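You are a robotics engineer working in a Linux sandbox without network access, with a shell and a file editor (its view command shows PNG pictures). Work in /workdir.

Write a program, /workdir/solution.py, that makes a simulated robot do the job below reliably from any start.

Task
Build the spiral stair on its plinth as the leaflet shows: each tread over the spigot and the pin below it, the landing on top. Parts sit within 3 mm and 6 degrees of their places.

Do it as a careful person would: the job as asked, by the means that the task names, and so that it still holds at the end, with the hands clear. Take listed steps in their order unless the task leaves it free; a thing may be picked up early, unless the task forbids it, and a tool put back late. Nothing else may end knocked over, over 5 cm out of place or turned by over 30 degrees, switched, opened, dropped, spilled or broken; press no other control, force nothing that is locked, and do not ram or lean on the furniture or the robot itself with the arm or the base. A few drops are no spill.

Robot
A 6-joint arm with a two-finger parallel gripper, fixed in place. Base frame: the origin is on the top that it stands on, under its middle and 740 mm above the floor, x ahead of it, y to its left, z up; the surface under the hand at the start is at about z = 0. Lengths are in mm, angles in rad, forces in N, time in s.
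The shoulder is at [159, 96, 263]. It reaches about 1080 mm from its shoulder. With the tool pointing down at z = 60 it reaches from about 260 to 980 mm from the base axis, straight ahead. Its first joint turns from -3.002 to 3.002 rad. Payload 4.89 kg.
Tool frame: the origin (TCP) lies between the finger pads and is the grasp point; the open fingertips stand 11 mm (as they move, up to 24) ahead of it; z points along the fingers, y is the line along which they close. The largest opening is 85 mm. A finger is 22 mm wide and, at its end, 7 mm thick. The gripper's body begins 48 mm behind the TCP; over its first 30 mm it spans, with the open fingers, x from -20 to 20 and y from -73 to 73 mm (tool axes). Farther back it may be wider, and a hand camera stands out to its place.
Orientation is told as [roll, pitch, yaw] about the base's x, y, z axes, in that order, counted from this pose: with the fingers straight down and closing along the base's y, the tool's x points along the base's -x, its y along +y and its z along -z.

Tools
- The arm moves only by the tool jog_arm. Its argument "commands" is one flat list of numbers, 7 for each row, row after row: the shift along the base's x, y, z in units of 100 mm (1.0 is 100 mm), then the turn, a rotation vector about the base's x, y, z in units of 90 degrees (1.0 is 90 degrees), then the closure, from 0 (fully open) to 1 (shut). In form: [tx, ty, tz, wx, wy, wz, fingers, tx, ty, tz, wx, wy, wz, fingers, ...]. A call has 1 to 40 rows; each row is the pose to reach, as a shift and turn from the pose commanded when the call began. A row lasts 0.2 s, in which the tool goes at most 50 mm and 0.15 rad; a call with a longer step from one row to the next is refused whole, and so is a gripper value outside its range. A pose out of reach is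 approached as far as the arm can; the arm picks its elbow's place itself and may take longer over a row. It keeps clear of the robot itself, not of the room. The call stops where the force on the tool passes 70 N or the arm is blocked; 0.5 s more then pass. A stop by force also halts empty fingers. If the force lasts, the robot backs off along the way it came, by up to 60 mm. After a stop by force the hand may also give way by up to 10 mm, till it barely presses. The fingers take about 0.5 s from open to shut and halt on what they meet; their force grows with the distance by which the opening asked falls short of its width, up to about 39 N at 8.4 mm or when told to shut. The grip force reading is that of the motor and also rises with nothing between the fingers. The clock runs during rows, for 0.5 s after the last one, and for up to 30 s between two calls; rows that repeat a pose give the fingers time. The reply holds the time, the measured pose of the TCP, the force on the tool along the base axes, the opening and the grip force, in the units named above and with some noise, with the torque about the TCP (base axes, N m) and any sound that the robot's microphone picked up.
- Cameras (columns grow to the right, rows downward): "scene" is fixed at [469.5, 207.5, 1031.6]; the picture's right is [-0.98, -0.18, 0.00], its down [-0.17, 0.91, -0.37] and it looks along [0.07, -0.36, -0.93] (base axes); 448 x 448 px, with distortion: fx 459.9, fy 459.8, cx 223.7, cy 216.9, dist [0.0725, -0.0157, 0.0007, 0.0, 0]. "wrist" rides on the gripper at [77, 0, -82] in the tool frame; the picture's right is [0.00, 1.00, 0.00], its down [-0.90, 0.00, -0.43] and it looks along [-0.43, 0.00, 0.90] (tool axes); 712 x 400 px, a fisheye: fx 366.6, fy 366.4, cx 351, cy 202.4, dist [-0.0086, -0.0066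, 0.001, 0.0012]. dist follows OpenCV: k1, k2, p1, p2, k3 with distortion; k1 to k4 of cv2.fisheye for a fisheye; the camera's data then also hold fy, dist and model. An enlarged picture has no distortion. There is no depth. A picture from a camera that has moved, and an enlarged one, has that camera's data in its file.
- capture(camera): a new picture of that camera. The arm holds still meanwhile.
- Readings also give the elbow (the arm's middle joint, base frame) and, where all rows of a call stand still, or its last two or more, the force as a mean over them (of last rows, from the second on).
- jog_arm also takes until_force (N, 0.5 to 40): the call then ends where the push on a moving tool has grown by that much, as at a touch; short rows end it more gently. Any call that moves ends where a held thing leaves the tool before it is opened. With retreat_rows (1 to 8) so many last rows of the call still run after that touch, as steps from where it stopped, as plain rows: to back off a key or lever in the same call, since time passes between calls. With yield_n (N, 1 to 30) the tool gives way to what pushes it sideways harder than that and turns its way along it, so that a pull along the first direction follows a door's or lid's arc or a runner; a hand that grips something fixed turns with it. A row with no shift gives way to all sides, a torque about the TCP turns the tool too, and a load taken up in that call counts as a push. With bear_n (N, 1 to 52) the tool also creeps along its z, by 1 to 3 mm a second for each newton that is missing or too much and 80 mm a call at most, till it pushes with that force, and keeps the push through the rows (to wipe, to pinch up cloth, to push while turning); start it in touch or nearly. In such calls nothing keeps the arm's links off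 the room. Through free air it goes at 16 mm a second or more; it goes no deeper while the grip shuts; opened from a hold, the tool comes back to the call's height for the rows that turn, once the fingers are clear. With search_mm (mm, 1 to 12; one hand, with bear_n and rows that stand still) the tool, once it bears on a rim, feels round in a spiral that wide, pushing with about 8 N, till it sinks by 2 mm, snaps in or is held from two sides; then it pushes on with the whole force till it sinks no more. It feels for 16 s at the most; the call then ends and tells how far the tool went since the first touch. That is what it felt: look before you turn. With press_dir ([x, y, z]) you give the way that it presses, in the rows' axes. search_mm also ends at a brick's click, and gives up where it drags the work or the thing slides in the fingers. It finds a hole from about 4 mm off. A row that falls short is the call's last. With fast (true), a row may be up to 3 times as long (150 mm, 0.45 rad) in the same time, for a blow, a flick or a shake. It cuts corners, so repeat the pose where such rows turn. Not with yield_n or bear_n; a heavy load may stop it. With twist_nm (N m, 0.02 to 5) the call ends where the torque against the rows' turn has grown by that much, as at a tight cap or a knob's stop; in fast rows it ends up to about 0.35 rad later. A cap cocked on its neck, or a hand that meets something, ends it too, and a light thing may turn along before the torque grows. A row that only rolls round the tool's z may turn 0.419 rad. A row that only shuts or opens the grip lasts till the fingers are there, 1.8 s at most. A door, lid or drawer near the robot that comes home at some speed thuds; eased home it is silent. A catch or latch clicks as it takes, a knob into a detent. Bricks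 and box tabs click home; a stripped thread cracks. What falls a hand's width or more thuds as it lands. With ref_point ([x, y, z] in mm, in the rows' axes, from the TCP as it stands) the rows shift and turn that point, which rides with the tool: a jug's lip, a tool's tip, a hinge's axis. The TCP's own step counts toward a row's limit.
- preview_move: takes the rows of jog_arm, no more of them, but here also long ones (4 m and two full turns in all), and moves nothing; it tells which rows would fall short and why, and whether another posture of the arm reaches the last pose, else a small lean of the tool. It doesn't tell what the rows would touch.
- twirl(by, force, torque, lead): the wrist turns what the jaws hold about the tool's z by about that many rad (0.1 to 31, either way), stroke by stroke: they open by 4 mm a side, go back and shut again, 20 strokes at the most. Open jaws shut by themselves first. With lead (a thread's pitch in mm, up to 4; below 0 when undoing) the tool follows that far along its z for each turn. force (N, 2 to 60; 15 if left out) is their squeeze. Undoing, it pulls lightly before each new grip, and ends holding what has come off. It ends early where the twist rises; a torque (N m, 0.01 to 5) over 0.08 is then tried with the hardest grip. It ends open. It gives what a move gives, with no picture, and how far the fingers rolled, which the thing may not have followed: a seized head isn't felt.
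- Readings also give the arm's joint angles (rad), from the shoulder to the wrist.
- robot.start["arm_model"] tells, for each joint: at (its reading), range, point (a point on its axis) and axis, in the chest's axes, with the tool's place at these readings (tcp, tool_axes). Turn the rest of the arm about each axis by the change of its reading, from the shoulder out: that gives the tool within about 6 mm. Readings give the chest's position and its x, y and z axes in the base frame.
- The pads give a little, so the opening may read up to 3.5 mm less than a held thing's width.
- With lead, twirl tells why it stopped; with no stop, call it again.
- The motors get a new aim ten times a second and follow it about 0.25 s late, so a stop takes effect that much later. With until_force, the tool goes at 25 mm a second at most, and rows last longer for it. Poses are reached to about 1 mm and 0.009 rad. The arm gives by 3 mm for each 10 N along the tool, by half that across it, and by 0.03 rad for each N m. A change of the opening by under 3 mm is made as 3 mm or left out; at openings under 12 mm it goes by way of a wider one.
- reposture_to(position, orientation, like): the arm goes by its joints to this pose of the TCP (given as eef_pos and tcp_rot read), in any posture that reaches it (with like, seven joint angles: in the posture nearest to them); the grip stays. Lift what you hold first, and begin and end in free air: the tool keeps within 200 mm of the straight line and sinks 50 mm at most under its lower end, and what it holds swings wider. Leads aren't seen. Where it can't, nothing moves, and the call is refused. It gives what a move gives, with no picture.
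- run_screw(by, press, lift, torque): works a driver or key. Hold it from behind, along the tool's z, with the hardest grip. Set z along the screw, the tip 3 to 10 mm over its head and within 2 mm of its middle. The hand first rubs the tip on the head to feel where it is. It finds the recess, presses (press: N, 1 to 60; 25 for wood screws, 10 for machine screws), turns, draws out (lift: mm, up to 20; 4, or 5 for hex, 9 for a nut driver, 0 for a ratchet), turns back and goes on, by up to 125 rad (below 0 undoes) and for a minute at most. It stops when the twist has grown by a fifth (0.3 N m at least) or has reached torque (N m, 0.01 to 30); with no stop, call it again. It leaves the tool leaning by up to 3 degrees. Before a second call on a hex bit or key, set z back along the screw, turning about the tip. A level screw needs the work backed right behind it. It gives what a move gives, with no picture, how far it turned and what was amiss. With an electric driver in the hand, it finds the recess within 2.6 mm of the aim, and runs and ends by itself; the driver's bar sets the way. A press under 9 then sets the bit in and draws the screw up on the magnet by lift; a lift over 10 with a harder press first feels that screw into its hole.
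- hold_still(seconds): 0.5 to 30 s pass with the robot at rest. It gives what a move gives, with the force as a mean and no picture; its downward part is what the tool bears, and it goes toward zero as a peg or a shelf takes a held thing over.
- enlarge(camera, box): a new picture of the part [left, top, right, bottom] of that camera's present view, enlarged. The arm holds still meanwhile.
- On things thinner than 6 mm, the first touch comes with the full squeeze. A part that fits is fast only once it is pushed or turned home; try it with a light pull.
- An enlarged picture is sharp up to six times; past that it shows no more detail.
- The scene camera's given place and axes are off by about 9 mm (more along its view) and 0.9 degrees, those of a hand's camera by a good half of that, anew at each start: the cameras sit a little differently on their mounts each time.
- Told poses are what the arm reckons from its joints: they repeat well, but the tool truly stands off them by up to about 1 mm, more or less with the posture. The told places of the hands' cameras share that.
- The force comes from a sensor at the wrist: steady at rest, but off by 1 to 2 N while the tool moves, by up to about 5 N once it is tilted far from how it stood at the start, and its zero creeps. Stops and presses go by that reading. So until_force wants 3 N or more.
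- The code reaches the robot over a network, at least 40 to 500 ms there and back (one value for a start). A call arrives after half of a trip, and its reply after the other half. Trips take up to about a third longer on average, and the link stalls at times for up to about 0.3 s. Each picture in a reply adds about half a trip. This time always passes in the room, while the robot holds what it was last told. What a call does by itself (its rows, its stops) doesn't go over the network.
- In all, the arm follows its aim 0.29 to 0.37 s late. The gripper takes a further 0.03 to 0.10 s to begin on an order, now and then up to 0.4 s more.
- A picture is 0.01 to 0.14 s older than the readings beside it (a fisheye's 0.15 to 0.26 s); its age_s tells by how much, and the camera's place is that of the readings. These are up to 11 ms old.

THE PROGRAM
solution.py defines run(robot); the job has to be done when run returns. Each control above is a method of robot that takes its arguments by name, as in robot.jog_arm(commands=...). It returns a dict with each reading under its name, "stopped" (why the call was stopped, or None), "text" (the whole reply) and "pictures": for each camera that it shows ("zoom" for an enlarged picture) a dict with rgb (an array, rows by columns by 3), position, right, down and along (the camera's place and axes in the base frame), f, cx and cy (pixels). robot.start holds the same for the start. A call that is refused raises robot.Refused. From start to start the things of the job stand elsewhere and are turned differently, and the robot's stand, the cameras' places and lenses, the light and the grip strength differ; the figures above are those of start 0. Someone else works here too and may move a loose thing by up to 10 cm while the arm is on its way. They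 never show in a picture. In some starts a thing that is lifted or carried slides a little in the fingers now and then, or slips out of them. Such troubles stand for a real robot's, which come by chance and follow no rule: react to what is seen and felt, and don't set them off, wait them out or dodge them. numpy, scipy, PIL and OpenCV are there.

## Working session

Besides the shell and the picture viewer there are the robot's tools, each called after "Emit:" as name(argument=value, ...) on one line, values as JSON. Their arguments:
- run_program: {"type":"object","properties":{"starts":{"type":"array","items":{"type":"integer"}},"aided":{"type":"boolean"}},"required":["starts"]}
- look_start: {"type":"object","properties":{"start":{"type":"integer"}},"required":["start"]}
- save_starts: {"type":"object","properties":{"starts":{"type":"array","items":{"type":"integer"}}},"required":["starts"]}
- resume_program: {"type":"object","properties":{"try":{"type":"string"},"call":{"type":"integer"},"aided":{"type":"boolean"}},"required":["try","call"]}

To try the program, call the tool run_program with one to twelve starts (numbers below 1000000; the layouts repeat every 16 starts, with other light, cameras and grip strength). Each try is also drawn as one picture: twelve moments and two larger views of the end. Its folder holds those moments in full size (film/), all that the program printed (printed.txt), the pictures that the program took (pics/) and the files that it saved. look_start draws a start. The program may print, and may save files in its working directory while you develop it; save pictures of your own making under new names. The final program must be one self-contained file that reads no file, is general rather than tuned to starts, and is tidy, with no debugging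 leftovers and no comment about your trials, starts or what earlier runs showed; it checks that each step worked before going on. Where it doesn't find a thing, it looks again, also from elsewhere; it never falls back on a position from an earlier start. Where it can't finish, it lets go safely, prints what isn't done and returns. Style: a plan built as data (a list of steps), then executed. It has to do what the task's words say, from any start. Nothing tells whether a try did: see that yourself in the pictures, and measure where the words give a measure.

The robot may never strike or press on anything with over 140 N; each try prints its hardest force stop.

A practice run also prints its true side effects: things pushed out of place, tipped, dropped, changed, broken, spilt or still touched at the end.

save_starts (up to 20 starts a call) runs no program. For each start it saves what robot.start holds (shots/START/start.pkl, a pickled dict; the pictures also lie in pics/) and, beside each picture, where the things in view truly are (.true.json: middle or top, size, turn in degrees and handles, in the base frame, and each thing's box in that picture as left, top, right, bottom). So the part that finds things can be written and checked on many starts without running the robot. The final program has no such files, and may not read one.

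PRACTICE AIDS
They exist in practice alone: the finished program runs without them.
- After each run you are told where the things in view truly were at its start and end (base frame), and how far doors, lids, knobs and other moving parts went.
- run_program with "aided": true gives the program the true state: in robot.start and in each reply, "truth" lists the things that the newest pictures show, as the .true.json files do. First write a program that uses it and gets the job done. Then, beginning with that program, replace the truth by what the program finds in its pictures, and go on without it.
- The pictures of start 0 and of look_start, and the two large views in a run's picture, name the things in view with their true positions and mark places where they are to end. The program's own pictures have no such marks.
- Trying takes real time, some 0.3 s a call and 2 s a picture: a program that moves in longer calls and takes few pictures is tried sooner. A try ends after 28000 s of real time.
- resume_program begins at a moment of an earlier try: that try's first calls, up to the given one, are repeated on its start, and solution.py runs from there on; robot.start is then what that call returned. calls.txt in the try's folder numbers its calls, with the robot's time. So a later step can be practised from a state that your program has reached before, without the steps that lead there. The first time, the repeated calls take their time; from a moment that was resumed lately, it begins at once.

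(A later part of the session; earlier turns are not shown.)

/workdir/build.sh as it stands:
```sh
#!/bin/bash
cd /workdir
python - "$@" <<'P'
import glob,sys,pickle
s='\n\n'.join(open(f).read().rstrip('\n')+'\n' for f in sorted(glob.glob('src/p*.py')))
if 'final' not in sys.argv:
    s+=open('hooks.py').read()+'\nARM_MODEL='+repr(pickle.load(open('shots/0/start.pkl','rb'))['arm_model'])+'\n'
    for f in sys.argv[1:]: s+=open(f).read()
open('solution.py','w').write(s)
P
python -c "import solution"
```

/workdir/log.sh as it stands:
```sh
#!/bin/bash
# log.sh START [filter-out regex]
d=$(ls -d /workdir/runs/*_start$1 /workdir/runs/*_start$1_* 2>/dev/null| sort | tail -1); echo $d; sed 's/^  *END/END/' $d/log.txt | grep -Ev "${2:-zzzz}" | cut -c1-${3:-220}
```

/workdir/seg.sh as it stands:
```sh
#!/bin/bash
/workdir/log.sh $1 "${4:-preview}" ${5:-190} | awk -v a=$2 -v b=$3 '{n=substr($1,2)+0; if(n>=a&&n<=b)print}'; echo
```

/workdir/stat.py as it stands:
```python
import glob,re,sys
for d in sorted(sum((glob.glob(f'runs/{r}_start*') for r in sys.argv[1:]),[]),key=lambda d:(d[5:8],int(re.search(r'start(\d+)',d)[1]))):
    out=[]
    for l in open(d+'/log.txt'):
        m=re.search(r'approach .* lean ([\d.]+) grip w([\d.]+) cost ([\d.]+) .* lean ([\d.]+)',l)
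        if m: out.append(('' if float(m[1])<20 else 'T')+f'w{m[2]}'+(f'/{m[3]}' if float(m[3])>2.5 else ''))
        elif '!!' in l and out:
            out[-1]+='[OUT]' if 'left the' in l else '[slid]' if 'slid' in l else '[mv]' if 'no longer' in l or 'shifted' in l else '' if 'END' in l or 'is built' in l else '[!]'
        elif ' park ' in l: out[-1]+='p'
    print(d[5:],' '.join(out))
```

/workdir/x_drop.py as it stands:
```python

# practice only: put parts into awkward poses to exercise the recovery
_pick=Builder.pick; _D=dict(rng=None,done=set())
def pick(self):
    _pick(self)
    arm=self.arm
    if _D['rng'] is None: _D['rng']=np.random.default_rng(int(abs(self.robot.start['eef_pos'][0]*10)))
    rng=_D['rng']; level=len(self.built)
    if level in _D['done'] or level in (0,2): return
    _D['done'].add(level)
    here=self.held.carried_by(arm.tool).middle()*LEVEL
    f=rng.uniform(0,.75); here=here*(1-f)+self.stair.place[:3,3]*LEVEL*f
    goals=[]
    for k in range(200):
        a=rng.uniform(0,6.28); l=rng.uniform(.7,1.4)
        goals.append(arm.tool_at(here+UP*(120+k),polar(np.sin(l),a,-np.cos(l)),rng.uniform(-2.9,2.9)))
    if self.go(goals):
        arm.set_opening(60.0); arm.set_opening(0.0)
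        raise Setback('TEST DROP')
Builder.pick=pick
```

Emit:
run_program(starts=[2,9,10,11,27,15], aided=true)

```text
start 2: the program ran to its end; ended at 494 s after 216 calls; force stops 0; side effects: none; picture: runs/018_start2/film.png
truly, at the start (base frame, mm): stair plinth middle [510.0, -240.0, 17.0], turned 180.0 degrees; stair tread middle [870.0, -165.0, 46.0], turned 40.0 degrees; stair tread middle [670.0, -126.0, 38.0], turned -122.0 degrees; stair tread middle [783.0, -343.0, 46.0], turned -4.0 degrees; stair tread middle [332.0, -213.0, 46.0], turned -21.0 degrees; stair tread middle [202.0, -188.0, 46.0], turned -92.0 degrees; stair landing middle [187.0, -397.0, 52.0], turned 172.0 degrees; landing board middle [265.0, -260.0, 4.0], turned 180.0 degrees; lime spindle blank middle [50.0, -563.0, 23.0], turned 101.0 degrees; leaflet middle [523.0, -507.0, 133.0], turned 179.0 degrees; cherry spindle blank middle [-35.0, -555.0, 18.0], turned 84.0 degrees
truly, at the end (base frame, mm): stair plinth middle [510.0, -240.0, 17.0], turned 180.0 degrees; stair tread middle [495.0, -272.0, 132.0], turned -116.0 degrees; stair tread middle [478.0, -225.0, 84.0], turned 154.0 degrees; stair tread middle [476.0, -252.0, 108.0], turned -161.0 degrees; stair tread middle [498.0, -206.0, 60.0], turned 110.0 degrees; stair tread middle [522.0, -273.0, 156.0], turned -71.0 degrees; stair landing middle [550.0, -239.0, 186.0], turned -26.0 degrees; leaflet middle [523.0, -507.0, 133.0], turned 179.0 degrees; landing board middle [265.0, -260.0, 4.0], turned -180.0 degrees; tread board middle [755.0, -260.0, 4.0], turned -180.0 degrees
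#184 fit the landing: stopped in row 16: the held thing left the tool; the commanded pose is now the measured one
#216 The stair is built.
#216 END built 6 calls 216 real 447 cpu 84

start 9: the program ran to its end; ended at 479 s after 268 calls; force stops 0; side effects: none; picture: runs/018_start9/film.png
truly, at the start (base frame, mm): stair plinth middle [519.0, -287.0, 17.0], turned 179.0 degrees; stair tread middle [817.0, -237.0, 46.0], turned -90.0 degrees; stair tread middle [701.0, -178.0, 46.0], turned 71.0 degrees; stair tread middle [735.0, -389.0, 46.0], turned -90.0 degrees; stair tread middle [331.0, -229.0, 46.0], turned 25.0 degrees; stair tread middle [202.0, -237.0, 46.0], turned -92.0 degrees; stair landing middle [224.0, -415.0, 52.0], turned -86.0 degrees; lime spindle blank middle [50.0, -613.0, 23.0], turned 101.0 degrees; cherry spindle blank middle [-35.0, -605.0, 18.0], turned 84.0 degrees; leaflet middle [510.0, -550.0, 133.0], turned 180.0 degrees; landing board middle [265.0, -310.0, 4.0], turned 180.0 degrees; walnut spindle blank middle [-110.0, -590.0, 21.0], turned 92.0 degrees
truly, at the end (base frame, mm): stair plinth middle [519.0, -287.0, 17.0], turned 179.0 degrees; stair tread middle [504.0, -319.0, 132.0], turned -116.0 degrees; stair tread middle [488.0, -271.0, 84.0], turned 154.0 degrees; stair tread middle [486.0, -299.0, 108.0], turned -161.0 degrees; stair tread middle [508.0, -253.0, 60.0], turned 109.0 degrees; stair tread middle [531.0, -320.0, 156.0], turned -71.0 degrees; stair landing middle [559.0, -286.0, 186.0], turned -26.0 degrees; leaflet middle [510.0, -550.0, 133.0], turned 180.0 degrees; tread board middle [755.0, -310.0, 4.0], turned 180.0 degrees; landing board middle [265.0, -310.0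, 4.0], turned -180.0 degrees
#202 fit the landing: the landing has left the fingers
#216 fit the landing: the landing has left the fingers
#268 The stair is built.
#268 END built 6 calls 268 real 425 cpu 64

start 10: the program ran to its end; ended at 390 s after 217 calls; force stops 0; side effects: none; picture: runs/018_start10/film.png
truly, at the start (base frame, mm): stair plinth middle [168.0, 604.0, 17.0], turned 53.0 degrees; stair tread middle [39.0, 262.0, 46.0], turned -19.0 degrees; stair tread middle [82.0, 418.0, 46.0], turned 129.0 degrees; stair tread middle [-164.0, 446.0, 46.0], turned 147.0 degrees; stair tread middle [400.0, 646.0, 46.0], turned -55.0 degrees; stair tread middle [432.0, 768.0, 46.0], turned 133.0 degrees; stair landing middle [332.0, 865.0, 52.0], turned -75.0 degrees
truly, at the end (base frame, mm): stair plinth middle [168.0, 604.0, 17.0], turned 53.0 degrees; stair tread middle [134.0, 614.0, 156.0], turned 163.0 degrees; stair tread middle [202.0, 594.0, 60.0], turned -17.0 degrees; stair tread middle [151.0, 635.0, 132.0], turned 118.0 degrees; stair tread middle [199.0, 621.0, 84.0], turned 28.0 degrees; stair tread middle [178.0, 638.0, 108.0], turned 73.0 degrees; stair landing middle [146.0, 571.0, 186.0], turned -152.0 degrees; leaflet middle [-7.0, 771.0, 133.0], turned 45.0 degrees; landing board middle [336.0, 774.0, 4.0], turned 45.0 degrees; tread board middle [-11.0, 428.0, 4.0], turned 45.0 degrees
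#217 The stair is built.
#217 END built 6 calls 217 real 351 cpu 50

start 11: the program ran to its end; ended at 485 s after 254 calls; force stops 0; side effects: none; picture: runs/018_start11/film.png
truly, at the start (base frame, mm): stair plinth middle [313.0, -522.0, 17.0], turned -92.0 degrees; stair tread middle [228.0, -226.0, 46.0], turned -153.0 degrees; stair tread middle [237.0, -354.0, 46.0], turned -6.0 degrees; stair tread middle [348.0, -259.0, 46.0], turned 91.0 degrees; stair tread middle [222.0, -721.0, 46.0], turned 111.0 degrees; stair tread middle [231.0, -859.0, 46.0], turned 0.0 degrees; stair landing middle [398.0, -884.0, 52.0], turned -20.0 degrees
truly, at the end (base frame, mm): stair plinth middle [313.0, -522.0, 17.0], turned -92.0 degrees; stair tread middle [344.0, -538.0, 132.0], turned -27.0 degrees; stair tread middle [323.0, -555.0, 108.0], turned -72.0 degrees; stair tread middle [296.0, -553.0, 84.0], turned -117.0 degrees; stair tread middle [279.0, -533.0, 60.0], turned -162.0 degrees; stair tread middle [346.0, -511.0, 156.0], turned 18.0 degrees; stair landing middle [312.0, -482.0, 186.0], turned 63.0 degrees; leaflet middle [557.0, -554.0, 133.0], turned -90.0 degrees; tread board middle [310.0, -295.0, 4.0], turned -90.0 degrees; landing board middle [302.0, -794.0, 4.0], turned -88.0 degrees
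#49 fit tread 1: the tread has left the fingers
#87 fit tread 2: the tread has left the fingers
#143 fit tread 4: the tread is no longer where it was
#182 fit tread 5: stopped in row 12: the held thing left the tool; the commanded pose is now the measured one
#200 fit tread 5: stopped in row 28: the held thing left the tool; the commanded pose is now the measured one
#254 The stair is built.
#254 END built 6 calls 254 real 417 cpu 64

start 27: the program ran to its end; ended at 485 s after 230 calls; force stops 0; side effects: none; picture: runs/018_start27/film.png
truly, at the start (base frame, mm): stair plinth middle [313.0, -522.0, 17.0], turned -92.0 degrees; stair tread middle [228.0, -226.0, 46.0], turned -153.0 degrees; stair tread middle [237.0, -354.0, 46.0], turned -6.0 degrees; stair tread middle [348.0, -259.0, 46.0], turned 91.0 degrees; stair tread middle [222.0, -721.0, 46.0], turned 111.0 degrees; stair tread middle [231.0, -859.0, 46.0], turned 0.0 degrees; stair landing middle [398.0, -884.0, 52.0], turned -20.0 degrees
truly, at the end (base frame, mm): stair plinth middle [313.0, -522.0, 17.0], turned -92.0 degrees; stair tread middle [347.0, -513.0, 156.0], turned 17.0 degrees; stair tread middle [279.0, -533.0, 60.0], turned -162.0 degrees; stair tread middle [324.0, -556.0, 108.0], turned -73.0 degrees; stair tread middle [296.0, -554.0, 84.0], turned -118.0 degrees; stair tread middle [345.0, -539.0, 132.0], turned -28.0 degrees; stair landing middle [314.0, -484.0, 186.0], turned 62.0 degrees; leaflet middle [557.0, -554.0, 133.0], turned -90.0 degrees; tread board middle [310.0, -295.0, 4.0], turned -90.0 degrees; landing board middle [302.0, -794.0, 4.0], turned -88.0 degrees
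#121 fit tread 4: stopped in row 13: the held thing left the tool; the commanded pose is now the measured one
#157 fit tread 5: the tread has left the fingers
#230 The stair is built.
#230 END built 6 calls 230 real 432 cpu 70

start 15: the program ran to its end; ended at 450 s after 212 calls; force stops 0; side effects: none; picture: runs/018_start15/film.png
truly, at the start (base frame, mm): stair plinth middle [511.0, -269.0, 17.0], turned 172.0 degrees; stair tread middle [817.0, -187.0, 46.0], turned -90.0 degrees; stair tread middle [738.0, 5.0, 38.0], turned 87.0 degrees; stair tread middle [839.0, -331.0, 46.0], turned -15.0 degrees; stair tread middle [323.0, -187.0, 46.0], turned -85.0 degrees; stair tread middle [202.0, -187.0, 46.0], turned -92.0 degrees; stair landing middle [238.0, -309.0, 52.0], turned 94.0 degrees
truly, at the end (base frame, mm): stair plinth middle [511.0, -269.0, 17.0], turned 172.0 degrees; stair tread middle [504.0, -235.0, 60.0], turned 102.0 degrees; stair tread middle [492.0, -300.0, 132.0], turned -124.0 degrees; stair tread middle [476.0, -277.0, 108.0], turned -168.0 degrees; stair tread middle [481.0, -250.0, 84.0], turned 147.0 degrees; stair tread middle [518.0, -305.0, 156.0], turned -79.0 degrees; stair landing middle [551.0, -275.0, 186.0], turned -34.0 degrees; leaflet middle [510.0, -500.0, 133.0], turned 180.0 degrees; landing board middle [265.0, -260.0, 4.0], turned 180.0 degrees; tread board middle [755.0, -260.0, 4.0], turned 180.0 degrees
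#41 fit tread 1: the tread is no longer where it was
#212 The stair is built.
#212 END built 6 calls 212 real 371 cpu 41
```

```bash
cd /workdir && python stat.py 018; rm -rf src_v2; cp -r src src_v2; ./build.sh x_drop.py; rm -f runs/014_start9/fit[0-9][0-9][0-9][0-9].* runs/014_start9/fit[2-9]??.*; df -h . | tail -1
```

```text
018_start2 w30 w30 w30 w30 w12/7.6p w30 w14[OUT] Tw14
018_start9 w30 w30 w30 w30 w12/6.1p w30 w14[OUT] Tw6[OUT] Tw6p w14
018_start10 w30 w30 w30 w30 w30p w30 w14
018_start11 w30[OUT] w30 w30[OUT] w30 w30 w30[mv] w30 w30[OUT] Tw12/7.7[OUT] w30 w14/3.1
018_start15 w30[mv] w30 w30 w30 w30 w12/7.6p w30 w14
018_start27 w30 w30 w30 w30[OUT] w30 Tw30/6.3[OUT] Tw6/2.7p w30 w14
/dev/vda        252G  4.6G   77G   6% /
```

Emit:
run_program(starts=[16,19,20,23,24,26,28,29], aided=true)

```text
start 16: the program ran to its end; ended at 708 s after 342 calls; force stops 0; side effects: none; picture: runs/019_start16/film.png
truly, at the start (base frame, mm): stair plinth middle [502.0, -277.0, 17.0], turned -171.0 degrees; stair tread middle [735.0, -262.0, 46.0], turned -3.0 degrees; stair tread middle [782.0, -28.0, 38.0], turned 80.0 degrees; stair tread middle [842.0, -388.0, 46.0], turned -28.0 degrees; stair tread middle [323.0, -187.0, 46.0], turned -85.0 degrees; stair tread middle [202.0, -188.0, 46.0], turned -92.0 degrees; stair landing middle [221.0, -344.0, 52.0], turned 86.0 degrees; landing board middle [265.0, -260.0, 4.0], turned 180.0 degrees; leaflet middle [514.0, -512.0, 133.0], turned -178.0 degrees; lime spindle blank middle [50.0, -563.0, 23.0], turned 101.0 degrees
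truly, at the end (base frame, mm): stair plinth middle [502.0, -277.0, 17.0], turned -171.0 degrees; stair tread middle [493.0, -312.0, 132.0], turned -106.0 degrees; stair tread middle [468.0, -268.0, 84.0], turned 164.0 degrees; stair tread middle [471.0, -295.0, 108.0], turned -151.0 degrees; stair tread middle [485.0, -246.0, 60.0], turned 119.0 degrees; stair tread middle [520.0, -309.0, 156.0], turned -62.0 degrees; stair landing middle [542.0, -271.0, 186.0], turned -17.0 degrees; leaflet middle [514.0, -512.0, 133.0], turned -178.0 degrees; landing board middle [265.0, -260.0, 4.0], turned 180.0 degrees; tread board middle [752.0, -257.0, 4.0], turned -179.0 degrees
#80 fit tread 2: TEST DROP
#145 fit tread 4: TEST DROP
#159 fit tread 4: the tread has left the fingers
#190 fit tread 4: the tread has left the fingers
#198 fit tread 4: the tread is no longer where it was
#242 fit tread 5: TEST DROP
#309 fit the landing: TEST DROP
#342 The stair is built.
#342 END built 6 calls 342 real 611 cpu 88

start 19: the program ran to its end; ended at 726 s after 374 calls; force stops 0; side effects: none; picture: runs/019_start19/film.png
truly, at the start (base frame, mm): stair plinth middle [305.0, -542.0, 17.0], turned -90.0 degrees; stair tread middle [230.0, -212.0, 46.0], turned 154.0 degrees; stair tread middle [129.0, -375.0, 38.0], turned -88.0 degrees; stair tread middle [352.0, -247.0, 46.0], turned -91.0 degrees; stair tread middle [238.0, -727.0, 46.0], turned 5.0 degrees; stair tread middle [238.0, -848.0, 46.0], turned -2.0 degrees; stair landing middle [380.0, -863.0, 52.0], turned 12.0 degrees; tread board middle [292.0, -295.0, 4.0], turned -89.0 degrees; leaflet middle [563.0, -579.0, 133.0], turned -90.0 degrees
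truly, at the end (base frame, mm): stair plinth middle [305.0, -542.0, 17.0], turned -90.0 degrees; stair tread middle [316.0, -575.0, 108.0], turned -70.0 degrees; stair tread middle [289.0, -574.0, 84.0], turned -115.0 degrees; stair tread middle [338.0, -529.0, 156.0], turned 19.0 degrees; stair tread middle [271.0, -554.0, 60.0], turned -160.0 degrees; stair tread middle [336.0, -556.0, 132.0], turned -26.0 degrees; stair landing middle [303.0, -501.0, 186.0], turned 64.0 degrees; leaflet middle [571.0, -572.0, 133.0], turned -88.0 degrees; landing board middle [310.0, -785.0, 4.0], turned -90.0 degrees; tread board middle [292.0, -295.0, 4.0], turned -89.0 degrees
#66 fit tread 2: the tread has left the fingers
#86 fit tread 2: TEST DROP
#100 fit tread 2: the tread has left the fingers
#115 fit tread 2: the tread has left the fingers
#176 fit tread 4: the tread has left the fingers
#195 fit tread 4: TEST DROP
#239 fit tread 5: TEST DROP
#270 fit tread 5: the tread is no longer where it was
#283 fit tread 5: the tread has left the fingers
#321 fit the landing: stopped in row 24: the held thing left the tool; the commanded pose is now the measured one
#374 The stair is built.
#374 END built 6 calls 374 real 623 cpu 88

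start 20: the program ran to its end; ended at 678 s after 343 calls; force stops 0; side effects: none; picture: runs/019_start20/film.png
truly, at the start (base frame, mm): stair plinth middle [255.0, -528.0, 17.0], turned 177.0 degrees; stair tread middle [266.0, -223.0, 46.0], turned -42.0 degrees; stair tread middle [149.0, -368.0, 38.0], turned -92.0 degrees; stair tread middle [421.0, -232.0, 46.0], turned -65.0 degrees; stair tread middle [233.0, -725.0, 46.0], turned 1.0 degrees; stair tread middle [224.0, -846.0, 46.0], turned -6.0 degrees; stair landing middle [377.0, -753.0, 52.0], turned 169.0 degrees; landing board middle [301.0, -788.0, 4.0], turned -94.0 degrees
truly, at the end (base frame, mm): stair plinth middle [255.0, -528.0, 17.0], turned 177.0 degrees; stair tread middle [240.0, -559.0, 132.0], turned -117.0 degrees; stair tread middle [267.0, -561.0, 156.0], turned -72.0 degrees; stair tread middle [222.0, -538.0, 108.0], turned -163.0 degrees; stair tread middle [245.0, -494.0, 60.0], turned 107.0 degrees; stair tread middle [224.0, -511.0, 84.0], turned 152.0 degrees; stair landing middle [295.0, -527.0, 186.0], turned -27.0 degrees; leaflet middle [561.0, -577.0, 133.0], turned -90.0 degrees; tread board middle [310.0, -295.0, 4.0], turned -90.0 degrees; landing board middle [301.0, -788.0, 4.0], turned -94.0 degrees
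#58 fit tread 2: the tread is no longer where it was
#77 fit tread 2: TEST DROP
#141 fit tread 4: TEST DROP
#157 fit tread 4: stopped in row 9: the held thing left the tool; the commanded pose is now the measured one
#173 fit tread 4: stopped in row 22: the held thing left the tool; the commanded pose is now the measured one
#205 fit tread 4: the tread has left the fingers
#246 fit tread 5: TEST DROP
#310 fit the landing: stopped in row 7: the held thing left the tool; the commanded pose is now the measured one
#343 The stair is built.
#343 END built 6 calls 343 real 630 cpu 107

start 23: the program ran to its end; ended at 714 s after 363 calls; force stops 0; side effects: none; picture: runs/019_start23/film.png
truly, at the start (base frame, mm): stair plinth middle [503.0, -263.0, 17.0], turned 171.0 degrees; stair tread middle [720.0, -191.0, 46.0], turned 169.0 degrees; stair tread middle [716.0, -4.0, 38.0], turned 174.0 degrees; stair tread middle [848.0, -175.0, 46.0], turned -5.0 degrees; stair tread middle [323.0, -187.0, 46.0], turned -85.0 degrees; stair tread middle [202.0, -187.0, 46.0], turned -92.0 degrees; stair landing middle [184.0, -328.0, 52.0], turned -167.0 degrees; leaflet middle [502.0, -510.0, 133.0], turned 180.0 degrees; landing board middle [265.0, -260.0, 4.0], turned 180.0 degrees
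truly, at the end (base frame, mm): stair plinth middle [503.0, -263.0, 17.0], turned 171.0 degrees; stair tread middle [475.0, -244.0, 84.0], turned 146.0 degrees; stair tread middle [469.0, -270.0, 108.0], turned -169.0 degrees; stair tread middle [511.0, -298.0, 156.0], turned -79.0 degrees; stair tread middle [497.0, -229.0, 60.0], turned 101.0 degrees; stair tread middle [484.0, -293.0, 132.0], turned -124.0 degrees; stair landing middle [544.0, -269.0, 186.0], turned -34.0 degrees; leaflet middle [502.0, -511.0, 133.0], turned 180.0 degrees; landing board middle [265.0, -260.0, 4.0], turned 180.0 degrees; tread board middle [755.0, -260.0, 4.0], turned -180.0 degrees
#77 fit tread 2: TEST DROP
#166 fit tread 4: TEST DROP
#228 fit tread 5: TEST DROP
#239 fit tread 5: the fingers did not get round the tread
#247 fit tread 5: the fingers did not get round the tread
#255 fit tread 5: the fingers did not get round the tread
#263 fit tread 5: the fingers did not get round the tread
#273 fit tread 5: the tread has left the fingers
#290 fit tread 5: stopped in row 24: the held thing left the tool; the commanded pose is now the measured one
#332 fit the landing: TEST DROP
#363 The stair is built.
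#363 END built 6 calls 363 real 610 cpu 79

start 24: the program ran to its end; ended at 601 s after 311 calls; force stops 0; side effects: none; picture: runs/019_start24/film.png
truly, at the start (base frame, mm): stair plinth middle [323.0, -535.0, 17.0], turned -84.0 degrees; stair tread middle [238.0, -233.0, 46.0], turned 0.0 degrees; stair tread middle [237.0, -354.0, 46.0], turned -6.0 degrees; stair tread middle [373.0, -345.0, 46.0], turned -122.0 degrees; stair tread middle [218.0, -719.0, 46.0], turned 111.0 degrees; stair tread middle [238.0, -848.0, 46.0], turned -2.0 degrees; stair landing middle [372.0, -858.0, 52.0], turned 175.0 degrees; tread board middle [310.0, -295.0, 4.0], turned -90.0 degrees
truly, at the end (base frame, mm): stair plinth middle [323.0, -535.0, 17.0], turned -84.0 degrees; stair tread middle [356.0, -548.0, 132.0], turned -20.0 degrees; stair tread middle [355.0, -521.0, 155.0], turned 25.0 degrees; stair tread middle [291.0, -551.0, 60.0], turned -154.0 degrees; stair tread middle [311.0, -569.0, 84.0], turned -109.0 degrees; stair tread middle [338.0, -568.0, 108.0], turned -65.0 degrees; stair landing middle [318.0, -497.0, 186.0], turned 70.0 degrees; leaflet middle [556.0, -582.0, 133.0], turned -90.0 degrees; landing board middle [310.0, -785.0, 4.0], turned -90.0 degrees; tread board middle [310.0, -295.0, 4.0], turned -90.0 degrees
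#71 fit tread 2: TEST DROP
#153 fit tread 4: TEST DROP
#193 fit tread 5: stopped in row 15: the held thing left the tool; the commanded pose is now the measured one
#249 fit the landing: the landing has left the fingers
#262 fit the landing: the landing has left the fingers
#280 fit the landing: TEST DROP
#311 The stair is built.
#311 END built 6 calls 311 real 517 cpu 65

start 26: the program ran to its end; ended at 525 s after 260 calls; force stops 0; side effects: none; picture: runs/019_start26/film.png
truly, at the start (base frame, mm): stair plinth middle [168.0, 604.0, 17.0], turned 53.0 degrees; stair tread middle [39.0, 262.0, 46.0], turned -19.0 degrees; stair tread middle [82.0, 418.0, 46.0], turned 129.0 degrees; stair tread middle [-164.0, 446.0, 46.0], turned 147.0 degrees; stair tread middle [400.0, 646.0, 46.0], turned -55.0 degrees; stair tread middle [432.0, 768.0, 46.0], turned 133.0 degrees; stair landing middle [332.0, 864.0, 52.0], turned -75.0 degrees; leaflet middle [-7.0, 771.0, 133.0], turned 45.0 degrees; tread board middle [-11.0, 428.0, 4.0], turned 45.0 degrees
truly, at the end (base frame, mm): stair plinth middle [168.0, 604.0, 17.0], turned 53.0 degrees; stair tread middle [135.0, 614.0, 156.0], turned 163.0 degrees; stair tread middle [202.0, 594.0, 60.0], turned -17.0 degrees; stair tread middle [152.0, 635.0, 132.0], turned 118.0 degrees; stair tread middle [199.0, 621.0, 84.0], turned 28.0 degrees; stair tread middle [179.0, 638.0, 108.0], turned 73.0 degrees; stair landing middle [146.0, 572.0, 186.0], turned -152.0 degrees; leaflet middle [-11.0, 774.0, 133.0], turned 45.0 degrees; landing board middle [336.0, 774.0, 4.0], turned 45.0 degrees; tread board middle [-11.0, 428.0, 4.0], turned 45.0 degrees
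#80 fit tread 2: TEST DROP
#146 fit tread 4: TEST DROP
#188 fit tread 5: TEST DROP
#229 fit the landing: TEST DROP
#260 The stair is built.
#260 END built 6 calls 260 real 490 cpu 66

start 28: the program ran to its end; ended at 621 s after 328 calls; force stops 0; side effects: none; picture: runs/019_start28/film.png
truly, at the start (base frame, mm): stair plinth middle [501.0, -323.0, 17.0], turned 178.0 degrees; stair tread middle [828.0, -149.0, 43.0], turned 136.0 degrees; stair tread middle [696.0, -237.0, 46.0], turned -96.0 degrees; stair tread middle [750.0, -373.0, 46.0], turned -176.0 degrees; stair tread middle [307.0, -227.0, 46.0], turned 89.0 degrees; stair tread middle [202.0, -238.0, 46.0], turned -92.0 degrees; stair landing middle [261.0, -387.0, 52.0], turned 166.0 degrees; leaflet middle [494.0, -555.0, 133.0], turned 179.0 degrees; landing board middle [265.0, -310.0, 4.0], turned 180.0 degrees; tread board middle [755.0, -310.0, 4.0], turned 180.0 degrees
truly, at the end (base frame, mm): stair plinth middle [501.0, -323.0, 17.0], turned 178.0 degrees; stair tread middle [512.0, -358.0, 156.0], turned -72.0 degrees; stair tread middle [490.0, -289.0, 60.0], turned 108.0 degrees; stair tread middle [469.0, -307.0, 84.0], turned 153.0 degrees; stair tread middle [467.0, -334.0, 108.0], turned -162.0 degrees; stair tread middle [485.0, -355.0, 132.0], turned -117.0 degrees; stair landing middle [540.0, -324.0, 186.0], turned -27.0 degrees; leaflet middle [494.0, -555.0, 133.0], turned 179.0 degrees; landing board middle [265.0, -310.0, 4.0], turned 180.0 degrees; tread board middle [755.0, -310.0, 4.0], turned 180.0 degrees
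#46 fit tread 1: the tread has left the fingers
#89 fit tread 2: TEST DROP
#152 fit tread 4: TEST DROP
#178 fit tread 4: the tread is no longer where it was
#221 fit tread 5: TEST DROP
#237 fit tread 5: stopped in row 22: the held thing left the tool; the commanded pose is now the measured one
#295 fit the landing: TEST DROP
#328 The stair is built.
#328 END built 6 calls 328 real 560 cpu 81

start 29: the program ran to its end; ended at 539 s after 257 calls; force stops 0; side effects: none; picture: runs/019_start29/film.png
truly, at the start (base frame, mm): stair plinth middle [582.0, -169.0, 17.0], turned -43.0 degrees; stair tread middle [278.0, 1.0, 46.0], turned 78.0 degrees; stair tread middle [399.0, -99.0, 46.0], turned 42.0 degrees; stair tread middle [415.0, 81.0, 46.0], turned -85.0 degrees; stair tread middle [682.0, -346.0, 46.0], turned 50.0 degrees; stair tread middle [768.0, -432.0, 46.0], turned 43.0 degrees; stair landing middle [888.0, -293.0, 52.0], turned -119.0 degrees; tread board middle [405.0, -6.0, 4.0], turned -42.0 degrees; leaflet middle [771.0, 7.0, 133.0], turned -45.0 degrees
truly, at the end (base frame, mm): stair plinth middle [582.0, -169.0, 17.0], turned -43.0 degrees; stair tread middle [278.0, 1.0, 46.0], turned 78.0 degrees; stair tread middle [568.0, -202.0, 60.0], turned -113.0 degrees; stair tread middle [595.0, -202.0, 84.0], turned -68.0 degrees; stair tread middle [614.0, -183.0, 108.0], turned -22.0 degrees; stair tread middle [631.0, -284.0, 39.0], turned -177.0 degrees; stair landing middle [888.0, -293.0, 52.0], turned -119.0 degrees; landing board middle [774.0, -336.0, 4.0], turned -45.0 degrees; leaflet middle [771.0, 7.0, 133.0], turned -45.0 degrees; lime spindle blank middle [1140.0, -274.0, 23.0], turned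 -124.0 degrees; tread board middle [405.0, -6.0, 4.0], turned -42.0 degrees
#71 fit tread 2: TEST DROP
#154 fit tread 4: TEST DROP
#166 fit tread 4: the fingers did not get round the tread
#174 fit tread 4: the fingers did not get round the tread
#181 fit tread 4: the fingers did not get round the tread
#189 fit tread 4: the fingers did not get round the tread
#196 fit tread 4: the fingers did not get round the tread
#204 fit tread 4: the fingers did not get round the tread
#211 fit tread 4: the fingers did not get round the tread
#219 fit tread 4: the fingers did not get round the tread
#226 fit tread 4: the fingers did not get round the tread
#234 fit tread 4: the fingers did not get round the tread
#241 fit tread 4: the fingers did not get round the tread
#249 fit tread 4: the fingers did not get round the tread
#256 fit tread 4: the fingers did not get round the tread
#257 Not done: fit tread 4; fit tread 5; fit the landing; check the stair
#257 END built 3 calls 257 real 469 cpu 103
```

```bash
cd /workdir; python stat.py 019; ./seg.sh 29 154 190 'preview|landing share|TRUE \[\]' 150; ./seg.sh 23 232 272 'preview|landing share|TRUE \[\]' 150
```

```text
019_start16 w30 w30[!] w30 w30 Tw6/4.2[!] Tw6/4.2[OUT] Tw6/4.2p w30[OUT] w30[mv] w30 w12/7.3[!] Tw6/4.4p w30 w14[!] w14
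019_start19 w30 w30[OUT] w30[!] w30[OUT] w30[OUT] w30 w30 Tw6/4.2[OUT] Tw6/4.2[!] w30 Tw6/4.2[!] Tw6p w30[mv] w30[OUT] w30 w14[OUT] Tw6p w14
019_start20 w30 w30[mv] w30[!] w30 w30 w30[!] w30[OUT] Tw12/7.0[OUT] Tw6/4.2p w30[OUT] w30 Tw12/7.6[!] Tw6/4.2p w30 w14[OUT] w14
019_start23 w30 w30[!] Tw6/4.2p w30 w30 w30[!] w12/7.3p w30 Tw30/5.4[!] Tw12/6.9[!] Tw12/7.0[!] Tw12/6.9[!] Tw12/7.0[!] Tw12/8.5[OUT] Tw12/8.5[OUT] w30 w14[!] w14
019_start24 w30 w30[!] w12/4.8p w30 w30 w30[!] w30 w30[OUT] Tw6/4.2p w30 w14[OUT] w14[OUT] w14[!] w14
019_start26 w30 w30[!] w30 w30 w30[!] Tw30 w30[!] w30 w14[!] w14
019_start28 w30[OUT] w30 w30[!] w30 w30 w30[!] w12/6.7[mv] w30 Tw6/4.2[!] Tw6/4.2[OUT] Tw6/4.2p w30 w14[!] Tw14/3.3
019_start29 w30 w30[!] w12/4.8p w30 w30 w30[!] Tw12/8.5[!] Tw12/8.6[!] Tw12/8.5[!] Tw12/8.5[!] Tw12/8.5[!] Tw12/8.6[!] Tw12/8.5[!] Tw12/8.5[!] Tw12/8.5[!] Tw12/8.6[!] Tw12/8.5[!] Tw12/8.5[!] Tw12/8.5[!][!]
#154 !! fit tread 4: TEST DROP
#159   fit054 tread share 0.27 n 290 [656.5 -269.9 6.3] yaw 151.0 lean 3.3 moved 29.6 cpu 0.4
#159   fit055 tread share 0.77 n 472 [654.5 -245.5 15.2] yaw -177.1 lean 89.8 moved 23.9 cpu 1.5
#159 find_parts  cpu 5.7
#162 approach [654.5 -245.5 15.2] yaw -177.1 lean 89.8 grip w12 cost 8.5 [5.0 -18.7 44.0] yaw -75.0 lean 105.0 cpu 7.2
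#163   fit056 tread share 0.80 n 391 [654.3 -245.8 15.0] yaw -176.8 lean 90.3 moved 0.4 cpu 0.1
#165   jog 310.1 [669.6, -291.0, 39.8] F [0.0, -0.9, 1.4] w 28.5 ['stopped in row 18: the force on the tool changed by as much as was asked; the comma
#165   TRUE [('stair landing', (888.0, -293.0, 51.0), -119.0, 0)]
#166 !! fit tread 4: the fingers did not get round the tread
#170 approach [654.3 -245.8 15.0] yaw -176.8 lean 90.3 grip w12 cost 8.6 [5.0 -18.7 44.0] yaw 105.0 lean 105.0 cpu 4.3
#171   fit057 tread share 0.84 n 393 [655.4 -245.8 15.0] yaw -176.8 lean 90.1 moved 1.1 cpu 0.1
#173   jog 331.1 [671.2, -291.2, 39.6] F [-0.7, -0.6, 1.3] w 28.5 ['stopped in row 18: the force on the tool changed by as much as was asked; the comm
#174 !! fit tread 4: the fingers did not get round the tread
#177 approach [655.4 -245.8 15.0] yaw -176.8 lean 90.1 grip w12 cost 8.5 [-0.0 -22.4 38.5] yaw 90.0 lean 90.0 cpu 4.7
#178   fit058 tread share 0.85 n 457 [654.9 -245.2 14.8] yaw -176.8 lean 90.2 moved 0.7 cpu 0.1
#180   jog 347.1 [679.5, -283.0, 38.7] F [0.0, -0.4, 1.0] w 28.5 ['stopped in row 18: the force on the tool changed by as much as was asked; the comma
#181 !! fit tread 4: the fingers did not get round the tread
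#185 approach [654.9 -245.2 14.8] yaw -176.8 lean 90.2 grip w12 cost 8.5 [-0.0 -22.4 38.5] yaw -90.0 lean 90.0 cpu 4.7
#186   fit059 tread share 0.79 n 440 [654.7 -245.5 15.1] yaw -176.7 lean 90.3 moved 0.5 cpu 0.3
#188   jog 368.4 [677.7, -282.6, 38.3] F [-0.6, -0.3, 1.6] w 27.9 ['stopped in row 17: the force on the tool changed by as much as was asked; the comm
#189 !! fit tread 4: the fingers did not get round the tread

#233   fit080 tread share 0.24 n 374 [635.4 -334.8 5.1] yaw -95.0 lean 3.6 moved 11.5 cpu 0.4
#233   fit081 tread share 0.85 n 504 [595.6 -321.1 14.4] yaw -102.8 lean 89.8 moved 80.0 cpu 1.0
#233 find_parts  cpu 5.4
#235 approach [595.6 -321.1 14.4] yaw -102.8 lean 89.8 grip w12 cost 6.9 [4.3 -16.1 43.3] yaw -75.0 lean 105.0 cpu 1.0
#236   fit082 tread share 0.77 n 380 [596.0 -320.0 15.3] yaw -102.7 lean 90.2 moved 1.5 cpu 0.3
#238   jog 473.9 [639.1, -328.2, 35.2] F [0.2, 0.9, -0.2] w 28.3 ['stopped in row 17: the force on the tool changed by as much as was asked; the comma
#239 !! fit tread 5: the fingers did not get round the tread
#243 approach [596.0 -320.0 15.3] yaw -102.7 lean 90.2 grip w12 cost 7.0 [4.3 -16.1 43.3] yaw 105.0 lean 105.0 cpu 0.4
#244   fit083 tread share 0.80 n 395 [595.1 -320.8 15.0] yaw -102.6 lean 89.7 moved 1.3 cpu 0.1
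#246   jog 491.4 [638.6, -329.5, 35.0] F [0.2, 1.1, 0.3] w 28.3 ['stopped in row 18: the force on the tool changed by as much as was asked; the comman
#247 !! fit tread 5: the fingers did not get round the tread
#251 approach [595.1 -320.8 15.0] yaw -102.6 lean 89.7 grip w12 cost 6.9 [4.3 -16.1 43.3] yaw -75.0 lean 105.0 cpu 0.8
#252   fit084 tread share 0.72 n 380 [595.5 -320.1 15.3] yaw -102.7 lean 90.2 moved 0.9 cpu 0.3
#254   jog 509.3 [638.8, -328.3, 35.3] F [0.3, 0.9, -0.3] w 28.3 ['stopped in row 17: the force on the tool changed by as much as was asked; the comma
#255 !! fit tread 5: the fingers did not get round the tread
#259 approach [595.5 -320.1 15.3] yaw -102.7 lean 90.2 grip w12 cost 7.0 [4.3 -16.1 43.3] yaw 105.0 lean 105.0 cpu 0.5
#260   fit085 tread share 0.82 n 394 [595.1 -320.6 15.0] yaw -102.6 lean 89.7 moved 0.6 cpu 0.1
#262   jog 526.7 [638.1, -328.5, 35.1] F [0.4, 1.0, 0.1] w 28.3 ['stopped in row 17: the force on the tool changed by as much as was asked; the comman
#263 !! fit tread 5: the fingers did not get round the tread
#267 approach [595.1 -320.6 15.0] yaw -102.6 lean 89.7 grip w12 cost 8.5 [-0.0 -22.4 38.5] yaw -90.0 lean 90.0 cpu 0.7
#268   fit086 tread share 0.80 n 441 [595.9 -320.3 15.2] yaw -102.8 lean 90.1 moved 0.8 cpu 0.1
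#270   jog 544.1 [635.2, -321.3, 36.8] F [0.7, -0.1, -0.6] w 28.3 []
#271   fit087 tread share 0.74 n 366 [595.6 -319.8 15.9] yaw -102.2 lean 90.3 moved 1.0 cpu 0.3
#272   TRUE [('stair tread', (625.0, -360.0, 27.0), -102.0, 90)]
```

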